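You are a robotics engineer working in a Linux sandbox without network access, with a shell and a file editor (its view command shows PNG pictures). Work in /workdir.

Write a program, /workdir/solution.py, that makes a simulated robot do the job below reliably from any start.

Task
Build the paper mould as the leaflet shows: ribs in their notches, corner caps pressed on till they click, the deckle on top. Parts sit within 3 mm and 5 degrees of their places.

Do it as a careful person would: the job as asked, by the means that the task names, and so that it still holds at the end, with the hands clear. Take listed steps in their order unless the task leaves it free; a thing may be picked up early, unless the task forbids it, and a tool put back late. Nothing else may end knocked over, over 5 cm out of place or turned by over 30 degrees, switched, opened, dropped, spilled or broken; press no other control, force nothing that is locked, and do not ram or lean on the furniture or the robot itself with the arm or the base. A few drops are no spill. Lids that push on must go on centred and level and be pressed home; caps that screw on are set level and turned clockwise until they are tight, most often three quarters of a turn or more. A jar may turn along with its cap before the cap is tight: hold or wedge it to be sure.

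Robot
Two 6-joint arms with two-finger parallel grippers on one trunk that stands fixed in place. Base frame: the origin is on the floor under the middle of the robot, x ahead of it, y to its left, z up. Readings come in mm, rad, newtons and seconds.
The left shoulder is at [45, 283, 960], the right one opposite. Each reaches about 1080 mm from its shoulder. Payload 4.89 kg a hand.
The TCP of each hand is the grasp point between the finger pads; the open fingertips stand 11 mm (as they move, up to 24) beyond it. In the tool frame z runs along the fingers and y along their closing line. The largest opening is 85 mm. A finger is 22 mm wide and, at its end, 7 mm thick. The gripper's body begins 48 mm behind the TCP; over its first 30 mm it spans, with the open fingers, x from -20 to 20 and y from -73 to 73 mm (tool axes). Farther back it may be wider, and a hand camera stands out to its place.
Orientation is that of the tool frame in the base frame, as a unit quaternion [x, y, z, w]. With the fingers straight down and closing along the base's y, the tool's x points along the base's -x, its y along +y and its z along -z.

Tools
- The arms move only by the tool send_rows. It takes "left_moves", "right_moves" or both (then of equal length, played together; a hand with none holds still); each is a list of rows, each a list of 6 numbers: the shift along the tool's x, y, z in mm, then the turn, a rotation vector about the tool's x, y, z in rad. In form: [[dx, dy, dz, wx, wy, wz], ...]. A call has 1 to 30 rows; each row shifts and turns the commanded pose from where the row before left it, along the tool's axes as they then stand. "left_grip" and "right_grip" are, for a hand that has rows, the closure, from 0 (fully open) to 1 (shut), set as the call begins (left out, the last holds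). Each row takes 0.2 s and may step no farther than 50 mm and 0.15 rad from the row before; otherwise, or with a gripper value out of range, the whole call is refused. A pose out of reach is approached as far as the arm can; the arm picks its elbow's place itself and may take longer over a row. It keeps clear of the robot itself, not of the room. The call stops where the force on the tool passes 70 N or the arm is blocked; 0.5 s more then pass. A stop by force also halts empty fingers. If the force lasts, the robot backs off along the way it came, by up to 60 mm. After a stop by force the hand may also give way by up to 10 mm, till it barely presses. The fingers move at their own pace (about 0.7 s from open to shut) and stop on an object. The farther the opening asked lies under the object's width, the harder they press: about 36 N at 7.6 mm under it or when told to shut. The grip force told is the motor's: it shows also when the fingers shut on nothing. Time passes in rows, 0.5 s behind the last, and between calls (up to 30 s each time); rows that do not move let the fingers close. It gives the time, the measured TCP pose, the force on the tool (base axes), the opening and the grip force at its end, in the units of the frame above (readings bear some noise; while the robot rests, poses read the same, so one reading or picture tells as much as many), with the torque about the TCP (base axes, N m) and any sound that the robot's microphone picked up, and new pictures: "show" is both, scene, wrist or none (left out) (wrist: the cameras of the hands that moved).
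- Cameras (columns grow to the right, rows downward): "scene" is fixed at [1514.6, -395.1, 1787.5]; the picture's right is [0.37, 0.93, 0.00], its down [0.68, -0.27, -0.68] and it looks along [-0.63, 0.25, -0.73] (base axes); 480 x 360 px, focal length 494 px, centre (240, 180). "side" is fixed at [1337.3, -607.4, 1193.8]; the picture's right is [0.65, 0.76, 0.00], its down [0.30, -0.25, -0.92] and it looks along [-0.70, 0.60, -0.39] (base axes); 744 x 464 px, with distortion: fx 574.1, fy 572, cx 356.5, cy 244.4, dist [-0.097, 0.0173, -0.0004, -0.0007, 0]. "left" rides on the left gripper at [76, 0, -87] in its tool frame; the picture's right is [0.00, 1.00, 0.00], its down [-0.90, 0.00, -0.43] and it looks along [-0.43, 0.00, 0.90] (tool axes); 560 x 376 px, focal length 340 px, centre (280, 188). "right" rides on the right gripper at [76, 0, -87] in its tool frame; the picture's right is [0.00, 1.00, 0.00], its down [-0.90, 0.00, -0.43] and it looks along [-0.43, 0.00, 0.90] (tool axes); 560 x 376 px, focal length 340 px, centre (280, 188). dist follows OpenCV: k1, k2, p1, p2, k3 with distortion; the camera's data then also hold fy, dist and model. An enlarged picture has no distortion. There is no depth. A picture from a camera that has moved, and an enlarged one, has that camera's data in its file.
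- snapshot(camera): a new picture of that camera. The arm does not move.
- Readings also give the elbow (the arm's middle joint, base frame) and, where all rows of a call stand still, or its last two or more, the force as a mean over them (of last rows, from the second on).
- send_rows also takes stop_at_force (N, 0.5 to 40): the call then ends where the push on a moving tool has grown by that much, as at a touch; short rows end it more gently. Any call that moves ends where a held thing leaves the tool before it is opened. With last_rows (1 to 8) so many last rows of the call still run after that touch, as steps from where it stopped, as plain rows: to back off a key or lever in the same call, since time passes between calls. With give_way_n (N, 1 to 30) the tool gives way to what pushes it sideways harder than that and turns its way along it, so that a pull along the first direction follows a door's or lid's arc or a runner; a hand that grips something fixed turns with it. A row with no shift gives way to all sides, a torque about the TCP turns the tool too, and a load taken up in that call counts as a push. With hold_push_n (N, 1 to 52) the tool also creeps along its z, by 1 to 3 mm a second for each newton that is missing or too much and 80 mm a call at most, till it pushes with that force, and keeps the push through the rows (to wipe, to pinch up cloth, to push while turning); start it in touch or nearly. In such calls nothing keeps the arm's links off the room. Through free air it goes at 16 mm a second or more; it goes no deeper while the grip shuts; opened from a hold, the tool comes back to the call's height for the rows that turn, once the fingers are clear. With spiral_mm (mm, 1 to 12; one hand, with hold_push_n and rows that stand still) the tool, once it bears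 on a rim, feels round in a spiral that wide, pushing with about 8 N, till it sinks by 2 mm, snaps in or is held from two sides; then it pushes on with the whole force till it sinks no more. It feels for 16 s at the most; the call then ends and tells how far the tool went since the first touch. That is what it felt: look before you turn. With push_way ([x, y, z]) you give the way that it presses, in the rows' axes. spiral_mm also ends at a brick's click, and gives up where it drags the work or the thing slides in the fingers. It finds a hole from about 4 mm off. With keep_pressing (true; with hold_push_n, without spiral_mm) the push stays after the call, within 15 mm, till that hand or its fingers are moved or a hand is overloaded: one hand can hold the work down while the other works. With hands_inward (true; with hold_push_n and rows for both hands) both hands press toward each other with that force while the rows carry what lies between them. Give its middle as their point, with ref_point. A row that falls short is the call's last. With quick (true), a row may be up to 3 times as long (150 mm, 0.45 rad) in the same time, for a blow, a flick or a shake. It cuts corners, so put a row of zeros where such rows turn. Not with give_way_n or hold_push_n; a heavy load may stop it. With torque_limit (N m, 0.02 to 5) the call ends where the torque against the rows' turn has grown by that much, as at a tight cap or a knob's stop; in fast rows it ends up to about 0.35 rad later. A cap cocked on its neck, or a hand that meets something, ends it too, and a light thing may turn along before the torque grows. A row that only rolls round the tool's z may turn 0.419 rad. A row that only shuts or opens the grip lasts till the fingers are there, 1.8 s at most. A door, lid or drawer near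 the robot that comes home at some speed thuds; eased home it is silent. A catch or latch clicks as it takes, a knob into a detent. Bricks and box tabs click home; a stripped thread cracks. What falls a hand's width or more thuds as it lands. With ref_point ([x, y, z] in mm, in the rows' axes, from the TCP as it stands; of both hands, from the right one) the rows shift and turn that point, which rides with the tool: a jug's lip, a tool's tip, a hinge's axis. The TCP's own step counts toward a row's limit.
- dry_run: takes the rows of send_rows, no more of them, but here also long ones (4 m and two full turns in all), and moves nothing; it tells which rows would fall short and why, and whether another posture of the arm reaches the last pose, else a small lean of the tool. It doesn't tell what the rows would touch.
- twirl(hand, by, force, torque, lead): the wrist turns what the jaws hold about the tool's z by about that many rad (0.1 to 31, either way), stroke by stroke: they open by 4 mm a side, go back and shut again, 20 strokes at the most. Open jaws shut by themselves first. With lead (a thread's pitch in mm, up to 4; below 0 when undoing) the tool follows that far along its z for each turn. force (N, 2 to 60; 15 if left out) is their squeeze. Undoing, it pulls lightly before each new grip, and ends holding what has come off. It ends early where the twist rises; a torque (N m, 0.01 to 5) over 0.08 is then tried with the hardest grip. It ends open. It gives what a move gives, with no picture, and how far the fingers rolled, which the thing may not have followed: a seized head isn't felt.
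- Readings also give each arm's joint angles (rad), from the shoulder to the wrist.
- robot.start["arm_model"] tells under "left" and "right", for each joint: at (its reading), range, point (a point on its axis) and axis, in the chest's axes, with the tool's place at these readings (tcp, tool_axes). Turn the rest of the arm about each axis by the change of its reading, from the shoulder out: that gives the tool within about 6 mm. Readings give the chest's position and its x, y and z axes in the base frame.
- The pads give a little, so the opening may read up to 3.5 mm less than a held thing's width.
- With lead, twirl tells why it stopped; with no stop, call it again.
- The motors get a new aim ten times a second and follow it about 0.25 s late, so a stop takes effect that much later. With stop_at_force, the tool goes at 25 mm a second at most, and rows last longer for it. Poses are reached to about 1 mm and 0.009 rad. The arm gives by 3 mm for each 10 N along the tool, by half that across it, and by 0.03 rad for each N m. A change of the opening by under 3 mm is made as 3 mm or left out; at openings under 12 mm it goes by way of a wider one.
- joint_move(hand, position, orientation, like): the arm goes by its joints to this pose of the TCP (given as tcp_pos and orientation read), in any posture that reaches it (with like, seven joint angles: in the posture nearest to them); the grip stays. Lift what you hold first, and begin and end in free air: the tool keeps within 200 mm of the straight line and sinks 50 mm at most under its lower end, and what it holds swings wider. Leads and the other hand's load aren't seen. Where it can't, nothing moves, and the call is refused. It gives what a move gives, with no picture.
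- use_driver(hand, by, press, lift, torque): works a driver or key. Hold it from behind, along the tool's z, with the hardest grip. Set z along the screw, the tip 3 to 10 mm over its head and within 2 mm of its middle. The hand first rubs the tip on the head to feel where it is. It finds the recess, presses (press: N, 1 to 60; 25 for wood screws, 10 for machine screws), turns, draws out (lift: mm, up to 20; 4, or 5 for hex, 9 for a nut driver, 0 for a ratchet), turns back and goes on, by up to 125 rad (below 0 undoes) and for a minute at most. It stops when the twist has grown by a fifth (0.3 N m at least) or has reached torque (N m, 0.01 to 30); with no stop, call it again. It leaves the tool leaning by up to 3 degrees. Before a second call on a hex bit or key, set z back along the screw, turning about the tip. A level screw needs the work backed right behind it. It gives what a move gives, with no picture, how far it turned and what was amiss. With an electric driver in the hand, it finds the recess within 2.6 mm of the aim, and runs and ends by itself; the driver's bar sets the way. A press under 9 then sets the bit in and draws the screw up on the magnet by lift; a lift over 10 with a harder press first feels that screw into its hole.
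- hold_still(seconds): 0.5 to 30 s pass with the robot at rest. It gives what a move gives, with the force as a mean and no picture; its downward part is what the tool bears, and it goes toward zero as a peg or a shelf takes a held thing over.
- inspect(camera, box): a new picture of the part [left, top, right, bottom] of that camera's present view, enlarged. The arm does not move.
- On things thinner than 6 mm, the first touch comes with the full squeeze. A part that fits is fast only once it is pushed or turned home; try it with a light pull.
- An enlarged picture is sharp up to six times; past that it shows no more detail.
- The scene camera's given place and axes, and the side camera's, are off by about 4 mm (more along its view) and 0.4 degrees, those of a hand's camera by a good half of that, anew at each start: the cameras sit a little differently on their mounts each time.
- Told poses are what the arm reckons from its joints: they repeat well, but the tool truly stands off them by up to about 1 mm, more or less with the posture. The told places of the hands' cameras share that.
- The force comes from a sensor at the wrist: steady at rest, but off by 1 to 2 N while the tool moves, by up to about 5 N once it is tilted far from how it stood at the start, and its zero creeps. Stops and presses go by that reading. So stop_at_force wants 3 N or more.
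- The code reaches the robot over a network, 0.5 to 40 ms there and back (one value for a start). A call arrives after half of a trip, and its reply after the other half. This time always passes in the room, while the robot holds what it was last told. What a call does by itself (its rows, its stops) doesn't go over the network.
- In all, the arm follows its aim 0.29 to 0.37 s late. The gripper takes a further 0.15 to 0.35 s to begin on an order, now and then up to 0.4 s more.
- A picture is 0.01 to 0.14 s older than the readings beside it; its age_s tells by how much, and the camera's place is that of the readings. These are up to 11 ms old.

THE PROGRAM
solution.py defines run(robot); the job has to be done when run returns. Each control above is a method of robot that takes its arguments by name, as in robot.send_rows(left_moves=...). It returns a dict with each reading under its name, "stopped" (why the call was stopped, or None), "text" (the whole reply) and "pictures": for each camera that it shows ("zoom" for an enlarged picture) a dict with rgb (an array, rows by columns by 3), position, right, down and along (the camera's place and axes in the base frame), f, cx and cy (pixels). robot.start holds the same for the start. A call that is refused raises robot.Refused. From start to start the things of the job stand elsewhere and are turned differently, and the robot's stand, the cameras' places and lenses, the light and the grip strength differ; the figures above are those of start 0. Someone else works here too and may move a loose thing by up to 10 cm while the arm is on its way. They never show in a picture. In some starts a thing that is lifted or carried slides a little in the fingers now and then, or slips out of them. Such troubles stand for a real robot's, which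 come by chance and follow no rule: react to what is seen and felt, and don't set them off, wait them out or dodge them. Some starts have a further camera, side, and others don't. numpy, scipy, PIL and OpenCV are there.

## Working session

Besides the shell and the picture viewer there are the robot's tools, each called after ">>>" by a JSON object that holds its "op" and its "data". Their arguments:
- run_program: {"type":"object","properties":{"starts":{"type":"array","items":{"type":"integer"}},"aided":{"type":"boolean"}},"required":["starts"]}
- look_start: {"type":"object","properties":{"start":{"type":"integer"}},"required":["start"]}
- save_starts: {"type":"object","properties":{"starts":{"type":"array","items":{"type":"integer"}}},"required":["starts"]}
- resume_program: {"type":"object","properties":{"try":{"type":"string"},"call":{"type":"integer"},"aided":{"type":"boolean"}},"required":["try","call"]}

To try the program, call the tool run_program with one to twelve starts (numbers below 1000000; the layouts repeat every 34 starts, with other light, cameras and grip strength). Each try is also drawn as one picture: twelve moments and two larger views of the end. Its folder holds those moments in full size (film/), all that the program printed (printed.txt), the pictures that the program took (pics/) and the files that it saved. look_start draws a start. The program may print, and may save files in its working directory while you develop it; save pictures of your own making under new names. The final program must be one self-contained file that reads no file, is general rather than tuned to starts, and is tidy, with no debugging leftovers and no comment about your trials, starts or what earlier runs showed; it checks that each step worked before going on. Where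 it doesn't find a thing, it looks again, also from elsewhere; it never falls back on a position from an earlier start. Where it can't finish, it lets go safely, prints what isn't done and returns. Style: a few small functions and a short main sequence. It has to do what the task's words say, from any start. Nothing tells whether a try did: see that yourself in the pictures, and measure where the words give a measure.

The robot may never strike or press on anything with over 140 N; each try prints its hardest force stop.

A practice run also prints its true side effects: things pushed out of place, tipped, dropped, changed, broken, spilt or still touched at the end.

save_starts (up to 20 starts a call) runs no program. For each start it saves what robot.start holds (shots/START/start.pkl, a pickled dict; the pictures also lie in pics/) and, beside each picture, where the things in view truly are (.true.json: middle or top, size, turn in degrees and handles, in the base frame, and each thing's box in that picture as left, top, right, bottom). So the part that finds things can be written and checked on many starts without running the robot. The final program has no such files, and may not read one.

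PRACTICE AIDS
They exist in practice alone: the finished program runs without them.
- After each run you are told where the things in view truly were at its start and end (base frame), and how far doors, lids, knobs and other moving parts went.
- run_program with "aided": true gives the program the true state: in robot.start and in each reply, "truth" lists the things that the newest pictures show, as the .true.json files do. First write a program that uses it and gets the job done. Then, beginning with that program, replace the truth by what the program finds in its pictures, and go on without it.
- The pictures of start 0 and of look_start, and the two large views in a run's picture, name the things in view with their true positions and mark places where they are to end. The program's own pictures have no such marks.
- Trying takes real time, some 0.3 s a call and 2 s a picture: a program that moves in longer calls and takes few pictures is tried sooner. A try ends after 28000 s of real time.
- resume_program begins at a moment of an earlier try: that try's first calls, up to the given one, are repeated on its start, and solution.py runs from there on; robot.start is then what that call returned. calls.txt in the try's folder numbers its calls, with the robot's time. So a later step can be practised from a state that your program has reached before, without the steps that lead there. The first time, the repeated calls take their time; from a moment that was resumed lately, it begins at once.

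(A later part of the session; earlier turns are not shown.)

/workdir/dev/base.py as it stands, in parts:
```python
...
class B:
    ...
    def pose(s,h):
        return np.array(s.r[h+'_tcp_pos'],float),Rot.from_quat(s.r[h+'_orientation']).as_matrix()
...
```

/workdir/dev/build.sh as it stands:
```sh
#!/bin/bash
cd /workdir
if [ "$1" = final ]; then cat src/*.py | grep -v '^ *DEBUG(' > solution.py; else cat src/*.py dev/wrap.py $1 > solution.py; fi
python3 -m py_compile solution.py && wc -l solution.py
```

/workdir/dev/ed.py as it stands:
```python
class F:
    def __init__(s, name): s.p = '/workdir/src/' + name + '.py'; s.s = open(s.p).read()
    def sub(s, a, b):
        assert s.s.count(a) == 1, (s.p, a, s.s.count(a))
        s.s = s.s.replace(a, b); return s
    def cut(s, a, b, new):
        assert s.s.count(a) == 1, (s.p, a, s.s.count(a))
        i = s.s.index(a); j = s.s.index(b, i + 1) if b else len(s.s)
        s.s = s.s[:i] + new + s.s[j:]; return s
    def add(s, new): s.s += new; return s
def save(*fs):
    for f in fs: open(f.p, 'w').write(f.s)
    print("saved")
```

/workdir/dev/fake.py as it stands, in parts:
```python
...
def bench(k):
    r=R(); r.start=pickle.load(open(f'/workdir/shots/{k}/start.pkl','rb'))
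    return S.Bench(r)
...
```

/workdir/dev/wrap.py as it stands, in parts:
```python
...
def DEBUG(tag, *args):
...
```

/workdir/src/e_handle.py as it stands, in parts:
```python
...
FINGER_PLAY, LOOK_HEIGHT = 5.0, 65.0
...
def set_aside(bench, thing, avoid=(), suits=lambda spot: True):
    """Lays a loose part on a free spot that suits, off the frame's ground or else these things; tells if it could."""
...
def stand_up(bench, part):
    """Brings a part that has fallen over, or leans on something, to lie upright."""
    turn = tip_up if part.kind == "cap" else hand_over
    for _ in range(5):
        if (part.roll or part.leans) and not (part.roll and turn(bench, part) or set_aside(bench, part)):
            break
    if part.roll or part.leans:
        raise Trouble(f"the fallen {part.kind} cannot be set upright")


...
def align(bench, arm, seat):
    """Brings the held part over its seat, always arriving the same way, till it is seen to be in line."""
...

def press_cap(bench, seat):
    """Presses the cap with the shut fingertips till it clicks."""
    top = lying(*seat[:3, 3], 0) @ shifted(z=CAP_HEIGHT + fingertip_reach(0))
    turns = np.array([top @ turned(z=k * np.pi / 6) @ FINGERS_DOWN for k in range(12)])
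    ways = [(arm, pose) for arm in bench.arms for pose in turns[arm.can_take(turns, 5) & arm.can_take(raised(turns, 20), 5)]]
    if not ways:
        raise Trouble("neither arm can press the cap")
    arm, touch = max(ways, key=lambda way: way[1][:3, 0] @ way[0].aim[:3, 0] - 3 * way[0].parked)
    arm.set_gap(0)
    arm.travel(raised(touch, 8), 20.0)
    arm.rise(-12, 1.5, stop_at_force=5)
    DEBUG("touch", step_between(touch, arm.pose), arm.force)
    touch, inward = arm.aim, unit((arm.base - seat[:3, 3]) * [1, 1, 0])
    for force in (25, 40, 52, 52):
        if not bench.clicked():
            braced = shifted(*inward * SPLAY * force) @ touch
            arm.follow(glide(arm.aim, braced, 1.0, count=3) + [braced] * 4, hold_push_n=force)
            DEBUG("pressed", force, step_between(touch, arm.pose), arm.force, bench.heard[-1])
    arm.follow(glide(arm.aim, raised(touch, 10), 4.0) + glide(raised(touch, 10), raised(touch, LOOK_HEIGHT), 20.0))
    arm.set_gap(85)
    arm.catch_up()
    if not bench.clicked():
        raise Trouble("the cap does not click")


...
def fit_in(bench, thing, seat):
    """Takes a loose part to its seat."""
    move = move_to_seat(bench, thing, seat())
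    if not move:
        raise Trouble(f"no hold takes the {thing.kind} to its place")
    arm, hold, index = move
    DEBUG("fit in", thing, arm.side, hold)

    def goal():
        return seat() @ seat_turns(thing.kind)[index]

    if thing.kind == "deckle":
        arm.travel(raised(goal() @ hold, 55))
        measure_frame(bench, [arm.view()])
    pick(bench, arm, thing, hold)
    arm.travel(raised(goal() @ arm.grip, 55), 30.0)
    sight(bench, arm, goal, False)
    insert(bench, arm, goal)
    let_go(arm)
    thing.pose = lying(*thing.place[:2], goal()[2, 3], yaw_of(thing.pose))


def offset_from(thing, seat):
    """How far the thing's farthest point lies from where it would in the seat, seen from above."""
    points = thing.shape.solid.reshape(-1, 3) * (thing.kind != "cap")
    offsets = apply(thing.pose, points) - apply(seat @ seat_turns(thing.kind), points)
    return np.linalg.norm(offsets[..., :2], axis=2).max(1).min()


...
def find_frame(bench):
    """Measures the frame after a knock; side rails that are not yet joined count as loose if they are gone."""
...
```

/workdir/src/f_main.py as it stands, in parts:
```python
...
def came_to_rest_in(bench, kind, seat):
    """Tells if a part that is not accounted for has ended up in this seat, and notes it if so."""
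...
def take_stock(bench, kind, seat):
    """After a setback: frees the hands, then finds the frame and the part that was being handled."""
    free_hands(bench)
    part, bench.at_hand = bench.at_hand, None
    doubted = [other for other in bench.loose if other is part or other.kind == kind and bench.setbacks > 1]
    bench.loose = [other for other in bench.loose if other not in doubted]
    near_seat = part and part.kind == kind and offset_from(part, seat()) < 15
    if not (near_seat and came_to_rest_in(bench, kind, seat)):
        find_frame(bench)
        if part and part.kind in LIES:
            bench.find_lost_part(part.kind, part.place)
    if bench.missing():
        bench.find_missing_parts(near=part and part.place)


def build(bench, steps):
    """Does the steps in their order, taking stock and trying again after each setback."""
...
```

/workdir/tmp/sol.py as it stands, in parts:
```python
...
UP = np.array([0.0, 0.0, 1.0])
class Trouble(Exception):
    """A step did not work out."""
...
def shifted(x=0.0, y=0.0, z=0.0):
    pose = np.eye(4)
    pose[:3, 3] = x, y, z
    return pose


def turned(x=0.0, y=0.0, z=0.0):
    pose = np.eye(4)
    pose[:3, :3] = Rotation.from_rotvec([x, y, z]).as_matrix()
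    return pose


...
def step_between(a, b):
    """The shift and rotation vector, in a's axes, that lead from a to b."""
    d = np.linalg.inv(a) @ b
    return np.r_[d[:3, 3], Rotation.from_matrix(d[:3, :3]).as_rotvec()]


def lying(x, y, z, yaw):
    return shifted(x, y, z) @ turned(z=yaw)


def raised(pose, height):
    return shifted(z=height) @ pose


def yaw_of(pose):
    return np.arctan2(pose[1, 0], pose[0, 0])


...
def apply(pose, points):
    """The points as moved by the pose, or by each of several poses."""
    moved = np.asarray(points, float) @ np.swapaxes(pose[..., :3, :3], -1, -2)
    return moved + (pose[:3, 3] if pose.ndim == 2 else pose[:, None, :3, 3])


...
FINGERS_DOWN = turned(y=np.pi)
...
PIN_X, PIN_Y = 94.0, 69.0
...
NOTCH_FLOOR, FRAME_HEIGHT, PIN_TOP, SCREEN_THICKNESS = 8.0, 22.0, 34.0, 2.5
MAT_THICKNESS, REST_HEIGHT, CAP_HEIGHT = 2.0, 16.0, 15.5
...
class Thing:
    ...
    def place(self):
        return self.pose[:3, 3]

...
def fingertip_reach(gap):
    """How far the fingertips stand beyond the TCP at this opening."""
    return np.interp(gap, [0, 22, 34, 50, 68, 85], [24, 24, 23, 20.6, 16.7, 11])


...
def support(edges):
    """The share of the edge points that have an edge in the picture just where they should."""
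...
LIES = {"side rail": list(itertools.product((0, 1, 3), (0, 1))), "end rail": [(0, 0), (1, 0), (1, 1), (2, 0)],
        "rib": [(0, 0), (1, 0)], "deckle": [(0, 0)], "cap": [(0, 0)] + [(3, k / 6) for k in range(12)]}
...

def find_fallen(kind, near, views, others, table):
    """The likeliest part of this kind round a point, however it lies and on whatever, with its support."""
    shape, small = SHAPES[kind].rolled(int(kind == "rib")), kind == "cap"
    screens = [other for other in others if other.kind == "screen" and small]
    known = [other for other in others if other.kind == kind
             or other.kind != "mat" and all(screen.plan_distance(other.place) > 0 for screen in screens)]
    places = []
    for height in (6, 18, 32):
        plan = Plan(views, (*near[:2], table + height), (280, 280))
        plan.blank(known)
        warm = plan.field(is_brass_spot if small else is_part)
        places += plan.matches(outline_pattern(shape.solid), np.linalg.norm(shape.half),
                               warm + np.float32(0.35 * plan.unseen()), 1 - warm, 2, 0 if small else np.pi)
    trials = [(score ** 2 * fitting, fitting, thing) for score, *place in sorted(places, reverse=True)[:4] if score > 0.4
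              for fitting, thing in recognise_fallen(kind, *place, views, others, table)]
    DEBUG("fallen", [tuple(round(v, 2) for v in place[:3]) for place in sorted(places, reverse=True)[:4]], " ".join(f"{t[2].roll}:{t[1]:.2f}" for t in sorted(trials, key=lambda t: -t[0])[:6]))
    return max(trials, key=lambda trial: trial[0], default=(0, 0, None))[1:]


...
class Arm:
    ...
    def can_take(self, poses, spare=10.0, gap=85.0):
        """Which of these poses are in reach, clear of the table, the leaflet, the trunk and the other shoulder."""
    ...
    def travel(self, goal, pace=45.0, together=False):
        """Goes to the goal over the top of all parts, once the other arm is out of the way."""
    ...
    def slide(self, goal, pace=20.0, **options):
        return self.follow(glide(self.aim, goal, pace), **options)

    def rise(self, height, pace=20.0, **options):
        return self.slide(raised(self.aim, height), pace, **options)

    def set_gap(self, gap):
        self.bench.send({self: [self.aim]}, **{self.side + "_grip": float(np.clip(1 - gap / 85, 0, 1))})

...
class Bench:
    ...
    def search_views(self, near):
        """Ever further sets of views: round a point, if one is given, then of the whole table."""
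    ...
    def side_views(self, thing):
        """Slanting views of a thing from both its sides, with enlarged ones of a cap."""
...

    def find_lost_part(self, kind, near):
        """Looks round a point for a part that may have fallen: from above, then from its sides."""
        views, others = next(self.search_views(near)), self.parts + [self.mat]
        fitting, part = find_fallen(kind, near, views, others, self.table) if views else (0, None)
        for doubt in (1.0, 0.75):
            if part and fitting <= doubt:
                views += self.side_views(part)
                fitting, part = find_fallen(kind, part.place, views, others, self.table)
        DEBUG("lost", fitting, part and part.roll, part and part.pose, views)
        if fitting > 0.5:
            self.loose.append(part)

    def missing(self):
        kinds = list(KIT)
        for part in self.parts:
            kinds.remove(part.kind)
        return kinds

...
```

```bash
cd /workdir/dev; python3 - <<'E'
from ed import *
e=F('e_handle')
e.cut("def press_cap(", "    DEBUG(\"touch\"", '''def touch_down(bench, point, above, force):
    """Lowers shut fingertips on to this point, from so far above it, till they bear on something; gives the arm."""
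    turns = np.array([shifted(*point + fingertip_reach(0) * UP) @ turned(z=k * np.pi / 6) @ FINGERS_DOWN for k in range(12)])
    ways = [(arm, pose) for arm in bench.arms for pose in turns[arm.can_take(turns, 5) & arm.can_take(raised(turns, 20), 5)]]
    if not ways:
        raise Trouble("neither arm can press on the frame there")
    arm, touch = max(ways, key=lambda way: way[1][:3, 0] @ way[0].aim[:3, 0] - 3 * way[0].parked)
    arm.set_gap(0)
    arm.travel(raised(touch, above), 20.0)
    arm.rise(-above - 4, 1.5, stop_at_force=force)
    return arm


def pat_down(bench, seat):
    """Presses lightly on each side of the deckle, which frees it where it has caught on a cap's shoulder."""
    for point in apply(seat, [[PIN_X, 0, 13], [0, PIN_Y, 13], [-PIN_X, 0, 13], [0, -PIN_Y, 13]]):
        arm = touch_down(bench, point, 20, 12)
        DEBUG("patted", arm.pose[2, 3] - 24 - point[2], arm.force)
        arm.rise(LOOK_HEIGHT)
        arm.set_gap(85)


def press_cap(bench, seat):
    """Presses the cap with the shut fingertips till it clicks."""
    arm = touch_down(bench, seat[:3, 3] + CAP_HEIGHT * UP, 8, 5)
''')
e.sub('''    DEBUG("touch", step_between(touch, arm.pose), arm.force)\n''','')
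e.sub('''    """Brings a part that has fallen over, or leans on something, to lie upright."""
    turn = tip_up if part.kind == "cap" else hand_over
    for _ in range(5):
        if (part.roll or part.leans) and not (part.roll and turn(bench, part) or set_aside(bench, part)):
            break
    if part.roll or part.leans:
''','''    """Brings a part that has fallen over, leans on something or lies on the caps to lie upright and low."""
    def amiss():
        return part.roll or part.leans or part.place[2] > bench.table + FRAME_HEIGHT + 10

    turn = tip_up if part.kind == "cap" else hand_over
    for _ in range(5):
        if amiss() and not (part.roll and turn(bench, part) or set_aside(bench, part)):
            break
    if amiss():
''')
e.sub('''    if thing.kind == "deckle":
        arm.travel(raised(goal() @ hold, 55))
''','''    if thing.kind == "deckle":
        if bench.setbacks:
            find_frame(bench)
        arm.travel(raised(goal() @ hold, 55))
''')
save(e)
e=F('f_main')
e.cut("    near_seat = part and", "    if bench.missing():", '''    near_seat = part and part.kind == kind and offset_from(part, seat()) < 15
    seated = near_seat and came_to_rest_in(bench, kind, seat)
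    if near_seat and not seated and kind == "deckle":
        pat_down(bench, seat())
        seated = came_to_rest_in(bench, kind, seat)
    if not seated and kind != "deckle":
        find_frame(bench)
    if not seated and part and part.kind in LIES:
        bench.find_lost_part(part)
''')
save(e)
e=F('d_bench')
e.cut("    def find_lost_part(", "        DEBUG(\"lost\"", '''    def find_lost_part(self, last):
        """Looks for a part that may have fallen, round where it last was: from above, then from its sides."""
        views, others = next(self.search_views(last.place)), self.parts + [self.mat]
        fitting, part = find_fallen(last, views, others, self.table) if views else (0, None)
        for doubt in (1.0, 0.75):
            if part and fitting <= doubt:
                views += self.side_views(part)
                fitting, part = find_fallen(part, views, others, self.table)
''')
save(e)
e=F('b_gfind')
e.sub('''def find_fallen(kind, near, views, others, table):
    """The likeliest part of this kind round a point, however it lies and on whatever, with its support."""
''','''def find_fallen(last, views, others, table):
    """The likeliest part of its kind round where this one last was, however it lies and on whatever, with its support."""
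    kind, near = last.kind, last.place
''')
e.sub('''    trials = [(score ** 2 * fitting, fitting, thing) for score, *place in sorted(places, reverse=True)[:4] if score > 0.4
''','''    places = sorted(places, reverse=True)[:4]
    if kind == "deckle":
        places += [(0.8, near[0] + x, near[1] + y, yaw_of(last.pose)) for x in (-20, 0, 20) for y in (-20, 0, 20)]
    trials = [(score ** 2 * fitting, fitting, thing) for score, *place in places if score > 0.4
''')
e.sub("for place in sorted(places, reverse=True)[:4]], \" \"", "for place in places[:4]], \" \"")
save(e)
E
cat > p10.py <<'E'


# probe: lets the deckle fall on the frame, several times over
_insert = insert
_F = {"plan": None}
def insert(bench, arm, seat):
    if arm.held.kind == "deckle":
        if _F["plan"] is None:
            dice = np.random.default_rng(int(abs(bench.robot.start["left_tcp_pos"][0]) * 10))
            _F["plan"] = [(r * np.cos(a), r * np.sin(a), dice.normal() * r / 400, h, dice.uniform(0, lag))
                          for (r, h, lag), a in zip(((2.8, 20, 0), (7, 22, 0), (22, 55, 20), (50, 55, 40)), dice.uniform(0, 7, 4))]
        if _F["plan"]:
            x, y, yaw, h, lag = _F["plan"].pop()
            align(bench, arm, seat)
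            arm.slide(seat() @ lying(x, y, h, yaw) @ arm.grip)
            DEBUG("DROP", arm.held, x, y, yaw, h, lag)
            arm.set_gap(45)
            arm.rise(30)
            arm.slide(seat() @ lying(x - lag * x / np.hypot(x, y), y - lag * y / np.hypot(x, y), h + 30, yaw) @ arm.grip)
            arm.set_gap(0)
            bench.setbacks = 0
            raise Trouble("injected drop")
    return _insert(bench, arm, seat)
E
cd ..; dev/build.sh dev/p10.py; sed -n '/^def take_stock/,/^def build/p' src/f_main.py; sed -n '/^def press_cap/,/^def seat_turns/p' src/e_handle.py
```

```text
saved
saved
saved
saved
2065 solution.py
def take_stock(bench, kind, seat):
    """After a setback: frees the hands, then finds the frame and the part that was being handled."""
    free_hands(bench)
    part, bench.at_hand = bench.at_hand, None
    doubted = [other for other in bench.loose if other is part or other.kind == kind and bench.setbacks > 1]
    bench.loose = [other for other in bench.loose if other not in doubted]
    near_seat = part and part.kind == kind and offset_from(part, seat()) < 15
    seated = near_seat and came_to_rest_in(bench, kind, seat)
    if near_seat and not seated and kind == "deckle":
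        pat_down(bench, seat())
        seated = came_to_rest_in(bench, kind, seat)
    if not seated and kind != "deckle":
        find_frame(bench)
    if not seated and part and part.kind in LIES:
        bench.find_lost_part(part)
    if bench.missing():
        bench.find_missing_parts(near=part and part.place)


def build(bench, steps):
def press_cap(bench, seat):
    """Presses the cap with the shut fingertips till it clicks."""
    arm = touch_down(bench, seat[:3, 3] + CAP_HEIGHT * UP, 8, 5)
    touch, inward = arm.aim, unit((arm.base - seat[:3, 3]) * [1, 1, 0])
    for force in (25, 40, 52, 52):
        if not bench.clicked():
            braced = shifted(*inward * SPLAY * force) @ touch
            arm.follow(glide(arm.aim, braced, 1.0, count=3) + [braced] * 4, hold_push_n=force)
            DEBUG("pressed", force, step_between(touch, arm.pose), arm.force, bench.heard[-1])
    arm.follow(glide(arm.aim, raised(touch, 10), 4.0) + glide(raised(touch, 10), raised(touch, LOOK_HEIGHT), 20.0))
    arm.set_gap(85)
    arm.catch_up()
    if not bench.clicked():
        raise Trouble("the cap does not click")


def seat_turns(kind):
```

```bash
cd /workdir; wc -l src/*.py solution.py; cat dev/p10.py; cat dev/build.sh
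```

```text
   257 src/a_geom.py
   164 src/b_fit.py
   233 src/b_gfind.py
   204 src/c_arm.py
   210 src/d_bench.py
   558 src/e_handle.py
   363 src/f_main.py
  2065 solution.py
  4054 total


# probe: lets the deckle fall on the frame, several times over
_insert = insert
_F = {"plan": None}
def insert(bench, arm, seat):
    if arm.held.kind == "deckle":
        if _F["plan"] is None:
            dice = np.random.default_rng(int(abs(bench.robot.start["left_tcp_pos"][0]) * 10))
            _F["plan"] = [(r * np.cos(a), r * np.sin(a), dice.normal() * r / 400, h, dice.uniform(0, lag))
                          for (r, h, lag), a in zip(((2.8, 20, 0), (7, 22, 0), (22, 55, 20), (50, 55, 40)), dice.uniform(0, 7, 4))]
        if _F["plan"]:
            x, y, yaw, h, lag = _F["plan"].pop()
            align(bench, arm, seat)
            arm.slide(seat() @ lying(x, y, h, yaw) @ arm.grip)
            DEBUG("DROP", arm.held, x, y, yaw, h, lag)
            arm.set_gap(45)
            arm.rise(30)
            arm.slide(seat() @ lying(x - lag * x / np.hypot(x, y), y - lag * y / np.hypot(x, y), h + 30, yaw) @ arm.grip)
            arm.set_gap(0)
            bench.setbacks = 0
            raise Trouble("injected drop")
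    return _insert(bench, arm, seat)
#!/bin/bash
cd /workdir
if [ "$1" = final ]; then cat src/*.py | grep -v '^ *DEBUG(' > solution.py; else cat src/*.py dev/wrap.py $1 > solution.py; fi
python3 -m py_compile solution.py && wc -l solution.py
```

```bash
cd /workdir; cat src/f_main.py
```

```text
# ---------------------------------------------------------------- the screen, carried between both hands

SCREEN_GAP, SCREEN_TIPS, SCREEN_SQUEEZE = 62.0, 4.0, 14.0
SCREEN_SPREAD = [1.5, 4, 2, 0.02, 0.02, 0.02]
HOLES = np.c_[CORNERS, np.zeros(4)]
SCREEN_PLAY, SCREEN_ROOM = 3.5, 31.0


def screen_holds():
    """Pairs of tool poses in the screen's frame, with the fingers' narrow sides at two opposite edges."""
    for lean, (turn, half) in itertools.product((0, -0.15, 0.15), ((np.pi / 2, 80), (0, 105), (np.pi, 105))):
        height = fingertip_reach(SCREEN_GAP) - SCREEN_TIPS - 28 * abs(lean)
        yield np.array([turned(z=turn) @ turned(x=lean) @ turned(z=side) @ shifted(half + 11, 0, height)
                        @ turned(z=np.pi) @ FINGERS_DOWN for side in (0, np.pi)])


def screen_way(start, seat):
    """The stops of the screen from where it lies to above its seat."""
    above = raised(seat, LEAD["screen"] + 8)
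    lifted = raised(start, above[2, 3] - start[2, 3])
    return [lifted, lying((lifted[0, 3] + above[0, 3]) / 2, *above[1:3, 3], yaw_of(above)), above]


def edge_room(tools, things):
    """How far the fingers stay from the things as they come down beside the screen's edges."""
    return finger_room(tools @ shifted(x=SCREEN_PLAY), SCREEN_GAP - 2 * FINGER_PLAY, things).min()


def clear_edges(bench, screen, tools):
    for part in list(bench.loose):
        if part is not screen and edge_room(tools, [part]) < 4 and not set_aside(bench, part):
            raise Trouble(f"a {part.kind} is in the way of the screen")
    bench.at_hand = screen


def push_screen_back(bench):
    """Slides the screen back on its rest where it leaves too little room beside the frame."""
    screen = bench.loose_screen
    if not screen or bench.site.plan_distance(screen.outline).min() > SCREEN_ROOM - 3:
        return
    edges = [tool for hold in itertools.islice(screen_holds(), 2) for tool in hold]
    edge = min(edges, key=lambda tool: np.linalg.norm((screen.pose @ tool)[:3, 3] - bench.mat.place))
    push = way_clear(screen, bench.site, -(screen.pose @ edge)[:3, 0], SCREEN_ROOM)
    ways = [(arm, edge @ shifted(x=SCREEN_PLAY) @ turned(z=flip)) for flip in (0, np.pi) for arm in bench.arms[::-1]]
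    ways = [(arm, tool) for arm, tool in ways
            if arm.can_take([shifted(*s) @ screen.pose @ tool for s in (0 * UP, LOOK_HEIGHT * UP, push)]).all()]
    if not ways:
        raise Trouble("neither arm can push the screen back")
    arm, tool = ways[0]
    DEBUG("push", screen, push, arm.side, tool)
    clear_edges(bench, screen, screen.pose @ edge[None])
    arm.travel(raised(screen.pose @ tool, LOOK_HEIGHT))
    arm.set_gap(SCREEN_GAP)
    refit(bench, screen, arm.view())
    arm.slide(raised(levelled(screen.pose) @ tool, 25))
    stopped = arm.rise(-25, 4.0, stop_at_force=7) or arm.slide(shifted(*push + SCREEN_PLAY * unit(push)) @ arm.aim, 3.0)
    arm.slide(shifted(*-2 * unit(push)) @ arm.aim)
    arm.rise(LOOK_HEIGHT)
    arm.set_gap(85)
    if stopped:
        raise Trouble("the fingers met something beside the screen")
    screen.pose = shifted(*push) @ screen.pose
    refit(bench, screen, arm.view())


def screen_hold_cost(bench, screen, seat, hold):
    stops = [raised(screen.pose, LOOK_HEIGHT), screen.pose] + screen_way(screen.pose, seat) + [raised(seat, 5)]
    way = np.array([pose for a, b in zip(stops, stops[1:]) for pose in glide(a, b, 30)])
    paths = [way @ tool @ shifted(x=SCREEN_PLAY) for tool in hold]
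    left, right = (arm.posture(path)[2] for arm, path in zip(bench.arms, paths))
    apart = distance_between(left, right)
    room = edge_room(screen.pose @ hold, bench.built.values())
    if room < 1 or apart.min() < 20 or not all(arm.can_take(path).all() for arm, path in zip(bench.arms, paths)):
        return np.inf
    leaflet = min((bench.leaflet_gap(balls[..., :3]) - balls[..., 3]).min() for balls in (left, right))
    return max(0, 25 - leaflet) / 10 + 12 * np.linalg.norm(hold[0, :2, 2]) + abs(hold[0, 0, 3]) / 200


def move_both(bench, goals, pace, **options):
    count = max(len(glide(arm.aim, goal, pace)) for arm, goal in zip(bench.arms, goals))
    return bench.send({arm: glide(arm.aim, goal, pace, count=count) for arm, goal in zip(bench.arms, goals)}, **options)


def holds_screen(bench, screen):
    left, right = bench.arms
    width = np.linalg.norm(left.pose[:3, 3] - right.pose[:3, 3]) - 22
    DEBUG("carry", width, left.force, right.force, left.pose[2, 3], right.pose[2, 3])
    return np.abs(2 * screen.shape.half - width).min() < 3.5


def carry_screen(bench, screen, stops, pace=4.0, rows=1):
    """Carries the screen from stop to stop, the hands pressing on its edges."""
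    for stop in stops:
        poses = glide(screen.pose, stop, pace, count=rows)
        for i in range(0, len(poses), 30):
            changes = np.array(poses[i:i + 30]) @ np.linalg.inv(screen.pose)
            bench.send({arm: list(changes @ arm.aim) for arm in bench.arms}, hold_push_n=SCREEN_SQUEEZE, hands_inward=True)
            screen.pose = changes[-1] @ screen.pose
            if not holds_screen(bench, screen):
                raise Trouble("the hands have no hold on the screen")


def measure_screen_side(bench, arm, tool, views):
    """The screen's pose as seen beside one of the hands that hold it; tool is that hand's pose on the screen."""
    touch, trials = arm.pose @ shifted(z=tool[2, 3]), []
    for height in 1.2 * np.arange(-3, 4):
        screen = Thing("screen", raised(arm.pose @ np.linalg.inv(tool), height))
        search([screen], views[:1], [], 5.0, (1,), touch)
        trials.append((fit([screen], views, [], SCREEN_SPREAD, (3, 2.5, 2, 1.5, 1, 0.6, 0.4), touch), screen.pose))
    fitting, pose = max(trials, key=lambda trial: trial[0])
    DEBUG("screen", pose, fitting, views)
    if fitting < 0.6:
        raise Trouble("the screen has slipped")
    return pose


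def pose_on(points):
    """The pose that best puts the screen's four holes on these points."""
    pose = shifted(*points.mean(0))
    pose[:3, :3] = Rotation.align_vectors(points - points.mean(0), HOLES)[0].as_matrix()
    return pose


def sight_screen(bench, screen, hold, seat):
    """Each camera measures the two holes and pins on its side; gives the seat as the screen must meet it."""
    holes, pins = np.zeros((2, 4, 3))
    for arm, tool in zip(bench.arms, hold):
        near = np.argsort(np.linalg.norm(HOLES - tool[:3, 3], axis=1))[:2]
        views = [arm.view()] + [arm.view(point, 3.0) for point in apply(screen.pose, HOLES[near])]
        holes[near] = apply(measure_screen_side(bench, arm, tool, views), HOLES[near])
        measure_frame(bench, views)
        pins[near] = apply(seat(), HOLES[near])
    DEBUG("holes", (pins - holes).ravel())
    screen.pose = pose_on(holes)
    return pose_on(pins)


def thread_screen(bench, screen, hold, seat):
    """Lines the held screen up over the pins and lowers it on to them, as far as the fingertips allow."""
    def sink(depth):
        carry_screen(bench, screen, [raised(screen.pose, -depth)], 1.0, 3)
        return sum(arm.force[2] for arm in bench.arms)

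    for attempt in range(12):
        goal = sight_screen(bench, screen, hold, seat)
        misses = apply(screen.pose, HOLES) - apply(goal, HOLES)
        height = misses[:, 2].mean()
        if attempt and np.linalg.norm(misses[:, :2], axis=1).max() < 0.5 + 0.1 * attempt:
            free = sum(arm.force[2] for arm in bench.arms)
            borne = sink(height - 8.5) - free
            DEBUG("threaded", height, borne)
            if borne < 2 + 0.2 * attempt:
                tips = min(arm.pose[2, 3] for arm in bench.arms) - fingertip_reach(SCREEN_GAP)
                sink(max(tips - goal[2, 3] - 1.5, 1.5))
                return
        carry_screen(bench, screen, [raised(goal, LEAD["screen"])], 2.0, 4)
    raise Trouble("the screen does not go on to the pins")


def lay_screen(bench, screen, seat):
    screen.pose = levelled(screen.pose @ turned(z=np.pi * (np.cos(yaw_of(screen.pose) - yaw_of(seat())) < 0)))
    hold = min(screen_holds(), key=partial(screen_hold_cost, bench, screen, seat()))
    if np.isinf(screen_hold_cost(bench, screen, seat(), hold)):
        raise Trouble("no hold takes the screen to its place")
    DEBUG("screen hold", list(hold))
    beside = hold @ shifted(x=SCREEN_PLAY)
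    clear_edges(bench, screen, np.vstack([screen.pose @ hold, raised(seat(), 5) @ hold]))
    for arm, tool in zip(bench.arms, beside):
        arm.travel(raised(screen.pose @ tool, LOOK_HEIGHT), together=arm is bench.arms[1])
        arm.set_gap(SCREEN_GAP)
    for arm in bench.arms:
        refit(bench, screen, arm.view())
    origin = screen.pose = levelled(screen.pose)
    move_both(bench, raised(origin @ beside, 25), 20.0)
    if move_both(bench, origin @ beside, 4.0, stop_at_force=7):
        raise Trouble("the fingers met something on the way to the screen")
    try:
        carry_screen(bench, screen, [origin], rows=8)
        carry_screen(bench, screen, screen_way(origin, seat()))
        thread_screen(bench, screen, hold, seat)
    except Trouble:
        if holds_screen(bench, screen):
            carry_screen(bench, screen, screen_way(origin, seat())[::-1] + [raised(origin, 1)])
        raise
    finally:
        move_both(bench, [arm.aim @ shifted(x=9) for arm in bench.arms], 2.0)
        move_both(bench, [raised(arm.aim, LOOK_HEIGHT) for arm in bench.arms], 20.0)
        for arm in bench.arms:
            arm.set_gap(85)
            arm.catch_up()
    screen.pose = seat()


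# ---------------------------------------------------------------- the leaflet's steps

CREEP = 1.2  # pressing the caps shoves the frame about this far from the robot


def leaflet_steps(bench):
    """Kind and seat of each part in turn, by name; a seat follows the side rails as last measured."""
    def on_rails(x, height=0.0):
        first, second = bench.built["labelled side rail"], bench.built["plain side rail"]
        return np.array([apply(first.pose, [x, 0, height]), apply(second.pose, [-x, 0, height])])

    def across(x, height):
        a, b = on_rails(x, height)
        return lying(*(a + b) / 2, np.arctan2(b[1] - a[1], b[0] - a[0]))

    def on_pins(height):
        return levelled(pose_on(np.vstack([on_rails(x, height) for x in (-PIN_X, PIN_X)])))

    top = FRAME_HEIGHT + SCREEN_THICKNESS
    steps = [("labelled side rail", "side rail", lambda: bench.mat.pose @ shifted(-CREEP, -PIN_Y, MAT_THICKNESS)),
             ("plain side rail", "side rail",
              lambda: levelled(bench.built["labelled side rail"].pose) @ shifted(y=2 * PIN_Y) @ turned(z=np.pi))]
    steps += [(f"end rail {i + 1}", "end rail", partial(across, x, 0)) for i, x in enumerate((-PIN_X, PIN_X))]
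    steps += [(f"rib {i + 1}", "rib", partial(across, x, NOTCH_FLOOR)) for i, x in enumerate(NOTCHES)]
    steps += [("screen", "screen", partial(on_pins, FRAME_HEIGHT))]
    steps += [(f"cap {i + 1}", "cap", lambda x=x, y=y: shifted(*on_rails(x, top)[int(y > 0)])) for i, (x, y) in enumerate(CORNERS)]
    steps += [("deckle", "deckle", partial(on_pins, top))]
    return {name: (kind, seat) for name, kind, seat in steps}


def clear_site(bench, keep, seat):
    """Lays aside the loose parts, but for this one, that are in the way of its seat or of later ones."""
    place = Thing(keep.kind, seat)
    for _ in range(2):
        others = [part for part in bench.loose if part is not keep and part.kind != "screen"]
        for part in others:
            if place.plan_distance(part.outline).min() < 16:
                moved = set_aside(bench, part) or make_room_for(bench, part) and set_aside(bench, part)
                if not moved and bench.site.plan_distance(part.outline).min() < 2:
                    set_aside(bench, part, [place])
            elif part.kind != keep.kind and bench.site.plan_distance(part.outline).min() < 20:
                set_aside(bench, part)
    for part in others:
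        if place.plan_distance(part.outline).min() < 2:
            raise Trouble(f"a {part.kind} lies in the way and cannot be moved")


def choose_part(bench, name, kind, seat):
    """The loose part to fit next: one that can go straight to the seat, if need be after it is laid down anew."""
    if not any(part.kind == kind for part in bench.loose):
        bench.find_missing_parts()
    choice = sorted([part for part in bench.loose if part.kind == kind], key=lambda part: offset_from(part, seat))
    if not choice:
        raise Trouble(f"no loose {kind} is in sight")
    if name == "labelled side rail":
        choice = [bench.labelled_rail()]
    clear_site(bench, choice[0], seat)
    for part in choice:
        if kind == "screen" or offset_from(part, seat) < 2 or move_to_seat(bench, part, seat):
            return part
    for part in choice:
        if set_aside(bench, part):
            return part
    raise Trouble(f"no hold takes a {kind} to its place")


def do_step(bench, steps, name):
    kind, seat = steps[name]
    for part in bench.loose:
        if part.kind in LIES:
            stand_up(bench, part)
    if kind == "end rail":
        true_up(bench, bench.built["plain side rail"], steps["plain side rail"][1])
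    part = choose_part(bench, name, kind, seat())
    clear_site(bench, part, seat())
    if len(bench.built) < 2:
        push_screen_back(bench)
    bench.at_hand = part
    if offset_from(part, seat()) > 2:
        (lay_screen if kind == "screen" else fit_in)(bench, part, seat)
    if kind == "cap" and not bench.clicked():
        press_cap(bench, seat())
    if not is_seated(bench, part, seat):
        raise Trouble(f"the {kind} is not in its place")
    bench.loose.remove(part)
    bench.built[name], bench.at_hand, bench.setbacks = part, None, 0
    bench.heard.clear()


def free_hands(bench):
    for arm in bench.arms:
        if not arm.parked:
            put_back(arm)


def came_to_rest_in(bench, kind, seat):
    """Tells if a part that is not accounted for has ended up in this seat, and notes it if so."""
    part = Thing(kind, seat())
    bench.loose.append(part)
    try:
        if is_seated(bench, part, seat) and (
                kind in ("screen", "cap") or fit([part], bench.side_views(part), bench.parts, LEVEL_SPREAD) > 0.65):
            return True
    except Trouble:
        pass
    bench.loose.remove(part)
    return False


def take_stock(bench, kind, seat):
    """After a setback: frees the hands, then finds the frame and the part that was being handled."""
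    free_hands(bench)
    part, bench.at_hand = bench.at_hand, None
    doubted = [other for other in bench.loose if other is part or other.kind == kind and bench.setbacks > 1]
    bench.loose = [other for other in bench.loose if other not in doubted]
    near_seat = part and part.kind == kind and offset_from(part, seat()) < 15
    seated = near_seat and came_to_rest_in(bench, kind, seat)
    if near_seat and not seated and kind == "deckle":
        pat_down(bench, seat())
        seated = came_to_rest_in(bench, kind, seat)
    if not seated and kind != "deckle":
        find_frame(bench)
    if not seated and part and part.kind in LIES:
        bench.find_lost_part(part)
    if bench.missing():
        bench.find_missing_parts(near=part and part.place)


def build(bench, steps):
    """Does the steps in their order, taking stock and trying again after each setback."""
    failed = None
    for _ in range(3 * len(steps)):
        try:
            if failed:
                take_stock(bench, *steps[failed])
            failed = next((name for name in steps if name not in bench.built), None)
            if failed is None:
                return
            DEBUG("STEP", failed)
            do_step(bench, steps, failed)
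            failed = None
        except Trouble as trouble:
            DEBUG("TROUBLE", trouble)
            print(f"{failed}: {trouble}")
            bench.setbacks += 1
            if bench.setbacks > 5:
                return


def run(robot):
    bench = Bench(robot)
    DEBUG("bench", bench)
    steps = leaflet_steps(bench)
    try:
        overview = bench.find_workplace()
        bench.find_missing_parts(overview + bench.calibrate_cameras(overview))
        bench.map_ground()
        build(bench, steps)
    except (Trouble, robot.Refused) as trouble:
        print("Stopped:", trouble)
    try:
        free_hands(bench)
        for arm in bench.arms:
            arm.park()
    except (Trouble, robot.Refused) as trouble:
        print("The arms are not parked:", trouble)
    undone = [name for name in steps if name not in bench.built]
    print("Not done: " + ", ".join(undone) if undone else "The mould is built.")
```

>>> {"op": "run_program", "data": {"starts": [175,5,163,168], "aided": true}}

```text
start 175: the program ran to its end; ended at 1025 s after 679 calls; force stops 0; side effects: none; picture: runs/031_start175/film.png
truly, at the start (base frame, mm): labelled side rail middle [750.0, 1.0, 759.0], turned 0.0 degrees; plain side rail middle [750.0, -105.0, 757.0], turned 180.0 degrees; end rail middle [577.0, -57.0, 751.0], turned 0.0 degrees; end rail middle [535.0, -69.0, 751.0], turned -2.0 degrees; mould rib middle [793.0, 83.0, 749.0], turned 134.0 degrees; mould rib middle [725.0, -45.0, 747.0], turned -86.0 degrees; mould rib middle [923.0, -91.0, 747.0], turned 144.0 degrees; mould rib middle [1019.0, -87.0, 747.0], turned -10.0 degrees; wire screen middle [522.0, 135.0, 757.0], turned -5.0 degrees; deckle frame middle [1053.0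, 99.0, 746.0], turned -3.0 degrees; corner cap middle [786.0, -162.0, 748.0], turned -125.0 degrees; corner cap middle [486.0, 13.0, 748.0], turned 92.0 degrees; corner cap middle [668.0, -152.0, 748.0], turned -121.0 degrees; mould leaflet middle [805.0, 382.0, 873.0], turned -4.0 degrees
truly, at the end (base frame, mm): labelled side rail middle [751.0, 1.0, 759.0], turned 0.0 degrees; plain side rail middle [753.0, 139.0, 759.0], turned 179.0 degrees; end rail middle [658.0, 71.0, 753.0], turned -1.0 degrees; end rail middle [846.0, 69.0, 753.0], turned -1.0 degrees; mould rib middle [701.0, 70.0, 757.0], turned -1.0 degrees; mould rib middle [735.0, 71.0, 757.0], turned 179.0 degrees; mould rib middle [769.0, 69.0, 757.0], turned 179.0 degrees; mould rib middle [803.0, 68.0, 757.0], turned -1.0 degrees; wire screen middle [752.0, 70.0, 765.0], turned -1.0 degrees; deckle frame middle [752.0, 69.0, 773.0], turned 0.0 degrees; corner cap middle [845.0, 0.0, 775.0], turned -125.0 degrees; corner cap middle [659.0, 140.0, 775.0], turned 92.0 degrees; corner cap middle [657.0, 1.0, 775.0], turned -121.0 degrees; corner cap middle [847.0, 138.0, 775.0], turned -61.0 degrees
deckle: injected drop
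deckle: injected drop
deckle: injected drop
deckle: injected drop
The mould is built.

start 5: the program ran to its end; ended at 992 s after 680 calls; force stops 0; side effects: none; picture: runs/031_start5/film.png
truly, at the start (base frame, mm): labelled side rail middle [750.0, 1.0, 759.0], turned 0.0 degrees; plain side rail middle [750.0, -105.0, 757.0], turned 180.0 degrees; end rail middle [577.0, -57.0, 751.0], turned 0.0 degrees; end rail middle [535.0, -69.0, 751.0], turned -2.0 degrees; mould rib middle [793.0, 83.0, 749.0], turned 134.0 degrees; mould rib middle [725.0, -45.0, 747.0], turned -86.0 degrees; mould rib middle [923.0, -91.0, 747.0], turned 144.0 degrees; mould rib middle [1019.0, -87.0, 747.0], turned -10.0 degrees; wire screen middle [522.0, 135.0, 757.0], turned -5.0 degrees; deckle frame middle [1053.0, 99.0, 746.0], turned -3.0 degrees; corner cap middle [786.0, -162.0, 748.0], turned -125.0 degrees; corner cap middle [486.0, 13.0, 748.0], turned 92.0 degrees; corner cap middle [668.0, -152.0, 748.0], turned -121.0 degrees; corner cap middle [430.0, 1.0, 748.0], turned -62.0 degrees; mould leaflet middle [805.0, 382.0, 873.0], turned -4.0 degrees
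truly, at the end (base frame, mm): labelled side rail middle [751.0, 1.0, 759.0], turned 0.0 degrees; plain side rail middle [752.0, 139.0, 759.0], turned 180.0 degrees; end rail middle [657.0, 70.0, 753.0], turned 0.0 degrees; end rail middle [845.0, 69.0, 753.0], turned 0.0 degrees; mould rib middle [701.0, 71.0, 757.0], turned 0.0 degrees; mould rib middle [735.0, 69.0, 757.0], turned 180.0 degrees; mould rib middle [769.0, 69.0, 757.0], turned 180.0 degrees; mould rib middle [803.0, 69.0, 757.0], turned 0.0 degrees; wire screen middle [751.0, 70.0, 765.0], turned 0.0 degrees; deckle frame middle [751.0, 69.0, 773.0], turned 0.0 degrees; corner cap middle [845.0, 1.0, 775.0], turned -125.0 degrees; corner cap middle [658.0, 139.0, 775.0], turned 92.0 degrees; corner cap middle [657.0, 1.0, 775.0], turned -122.0 degrees; corner cap middle [846.0, 138.0, 775.0], turned -61.0 degrees
deckle: injected drop
deckle: injected drop
deckle: injected drop
deckle: injected drop
The mould is built.

start 163: the program ran to its end; ended at 1535 s after 1174 calls; force stops 0; side effects: none; picture: runs/031_start163/film.png
truly, at the start (base frame, mm): labelled side rail middle [583.0, 23.0, 759.0], turned 9.0 degrees; plain side rail middle [665.0, -106.0, 757.0], turned 178.0 degrees; end rail middle [557.0, -50.0, 751.0], turned -87.0 degrees; end rail middle [406.0, -73.0, 751.0], turned -8.0 degrees; mould rib middle [719.0, 198.0, 747.0], turned 89.0 degrees; mould rib middle [852.0, -91.0, 747.0], turned 9.0 degrees; mould rib middle [752.0, -57.0, 747.0], turned 79.0 degrees; mould rib middle [908.0, -80.0, 747.0], turned 14.0 degrees; wire screen middle [354.0, 108.0, 757.0], turned 2.0 degrees; deckle frame middle [947.0, 108.0, 746.0], turned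 -6.0 degrees; corner cap middle [682.0, 76.0, 750.0], turned 65.0 degrees; corner cap middle [465.0, -111.0, 748.0], turned 173.0 degrees; corner cap middle [498.0, 183.0, 748.0], turned 152.0 degrees; corner cap middle [322.0, -16.0, 748.0], turned 178.0 degrees; mould leaflet middle [687.0, 338.0, 873.0], turned 2.0 degrees
truly, at the end (base frame, mm): labelled side rail middle [650.0, -4.0, 759.0], turned 1.0 degrees; plain side rail middle [648.0, 134.0, 759.0], turned -180.0 degrees; end rail middle [555.0, 64.0, 753.0], turned 0.0 degrees; end rail middle [743.0, 66.0, 753.0], turned 0.0 degrees; mould rib middle [598.0, 63.0, 757.0], turned -179.0 degrees; mould rib middle [666.0, 64.0, 757.0], turned 1.0 degrees; mould rib middle [632.0, 63.0, 757.0], turned -179.0 degrees; mould rib middle [700.0, 64.0, 757.0], turned 0.0 degrees; wire screen middle [649.0, 65.0, 765.0], turned 1.0 degrees; deckle frame middle [650.0, 66.0, 773.0], turned 1.0 degrees; corner cap middle [744.0, -3.0, 775.0], turned 64.0 degrees; corner cap middle [556.0, -5.0, 775.0], turned 173.0 degrees; corner cap middle [554.0, 134.0, 775.0], turned 152.0 degrees; corner cap middle [742.0, 135.0, 775.0], turned 179.0 degrees
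screen: the hands have no hold on the screen
screen: the screen does not go on to the pins
screen: the screen does not go on to the pins
screen: the screen does not go on to the pins
deckle: injected drop
deckle: injected drop
deckle: the left arm did not get to [554.  71. 850.]: stopped in row 6 (left hand): the held thing left the tool; the commanded pose is now the measured one
deckle: injected drop
deckle: injected drop
The mould is built.

start 168: the program ran to its end; ended at 991 s after 721 calls; force stops 0; side effects: none; picture: runs/031_start168/film.png
truly, at the start (base frame, mm): labelled side rail middle [633.0, -83.0, 759.0], turned -178.0 degrees; plain side rail middle [714.0, -152.0, 757.0], turned -179.0 degrees; end rail middle [471.0, -123.0, 751.0], turned 6.0 degrees; end rail middle [687.0, 6.0, 753.0], turned -65.0 degrees; mould rib middle [1018.0, -133.0, 747.0], turned -7.0 degrees; mould rib middle [854.0, -69.0, 747.0], turned -67.0 degrees; mould rib middle [842.0, -207.0, 747.0], turned -106.0 degrees; mould rib middle [953.0, -121.0, 747.0], turned -13.0 degrees; wire screen middle [451.0, 87.0, 757.0], turned -6.0 degrees; deckle frame middle [937.0, 69.0, 746.0], turned 6.0 degrees; corner cap middle [311.0, -48.0, 748.0], turned 34.0 degrees; corner cap middle [411.0, -132.0, 748.0], turned -32.0 degrees; corner cap middle [419.0, -96.0, 748.0], turned -177.0 degrees; corner cap middle [345.0, -163.0, 748.0], turned 23.0 degrees; mould leaflet middle [763.0, 332.0, 873.0], turned 5.0 degrees
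truly, at the end (base frame, mm): labelled side rail middle [650.0, -51.0, 759.0], turned 0.0 degrees; plain side rail middle [650.0, 88.0, 759.0], turned -180.0 degrees; end rail middle [555.0, 18.0, 753.0], turned 0.0 degrees; end rail middle [743.0, 19.0, 753.0], turned 0.0 degrees; mould rib middle [701.0, 18.0, 757.0], turned 0.0 degrees; mould rib middle [598.0, 17.0, 757.0], turned 0.0 degrees; mould rib middle [633.0, 20.0, 757.0], turned 180.0 degrees; mould rib middle [667.0, 18.0, 757.0], turned 0.0 degrees; wire screen middle [649.0, 18.0, 765.0], turned 0.0 degrees; deckle frame middle [650.0, 18.0, 773.0], turned -180.0 degrees; corner cap middle [744.0, 88.0, 775.0], turned 34.0 degrees; corner cap middle [556.0, 88.0, 775.0], turned -32.0 degrees; corner cap middle [744.0, -51.0, 775.0], turned 24.0 degrees
deckle: injected drop
deckle: injected drop
deckle: injected drop
deckle: injected drop
The mould is built.
```

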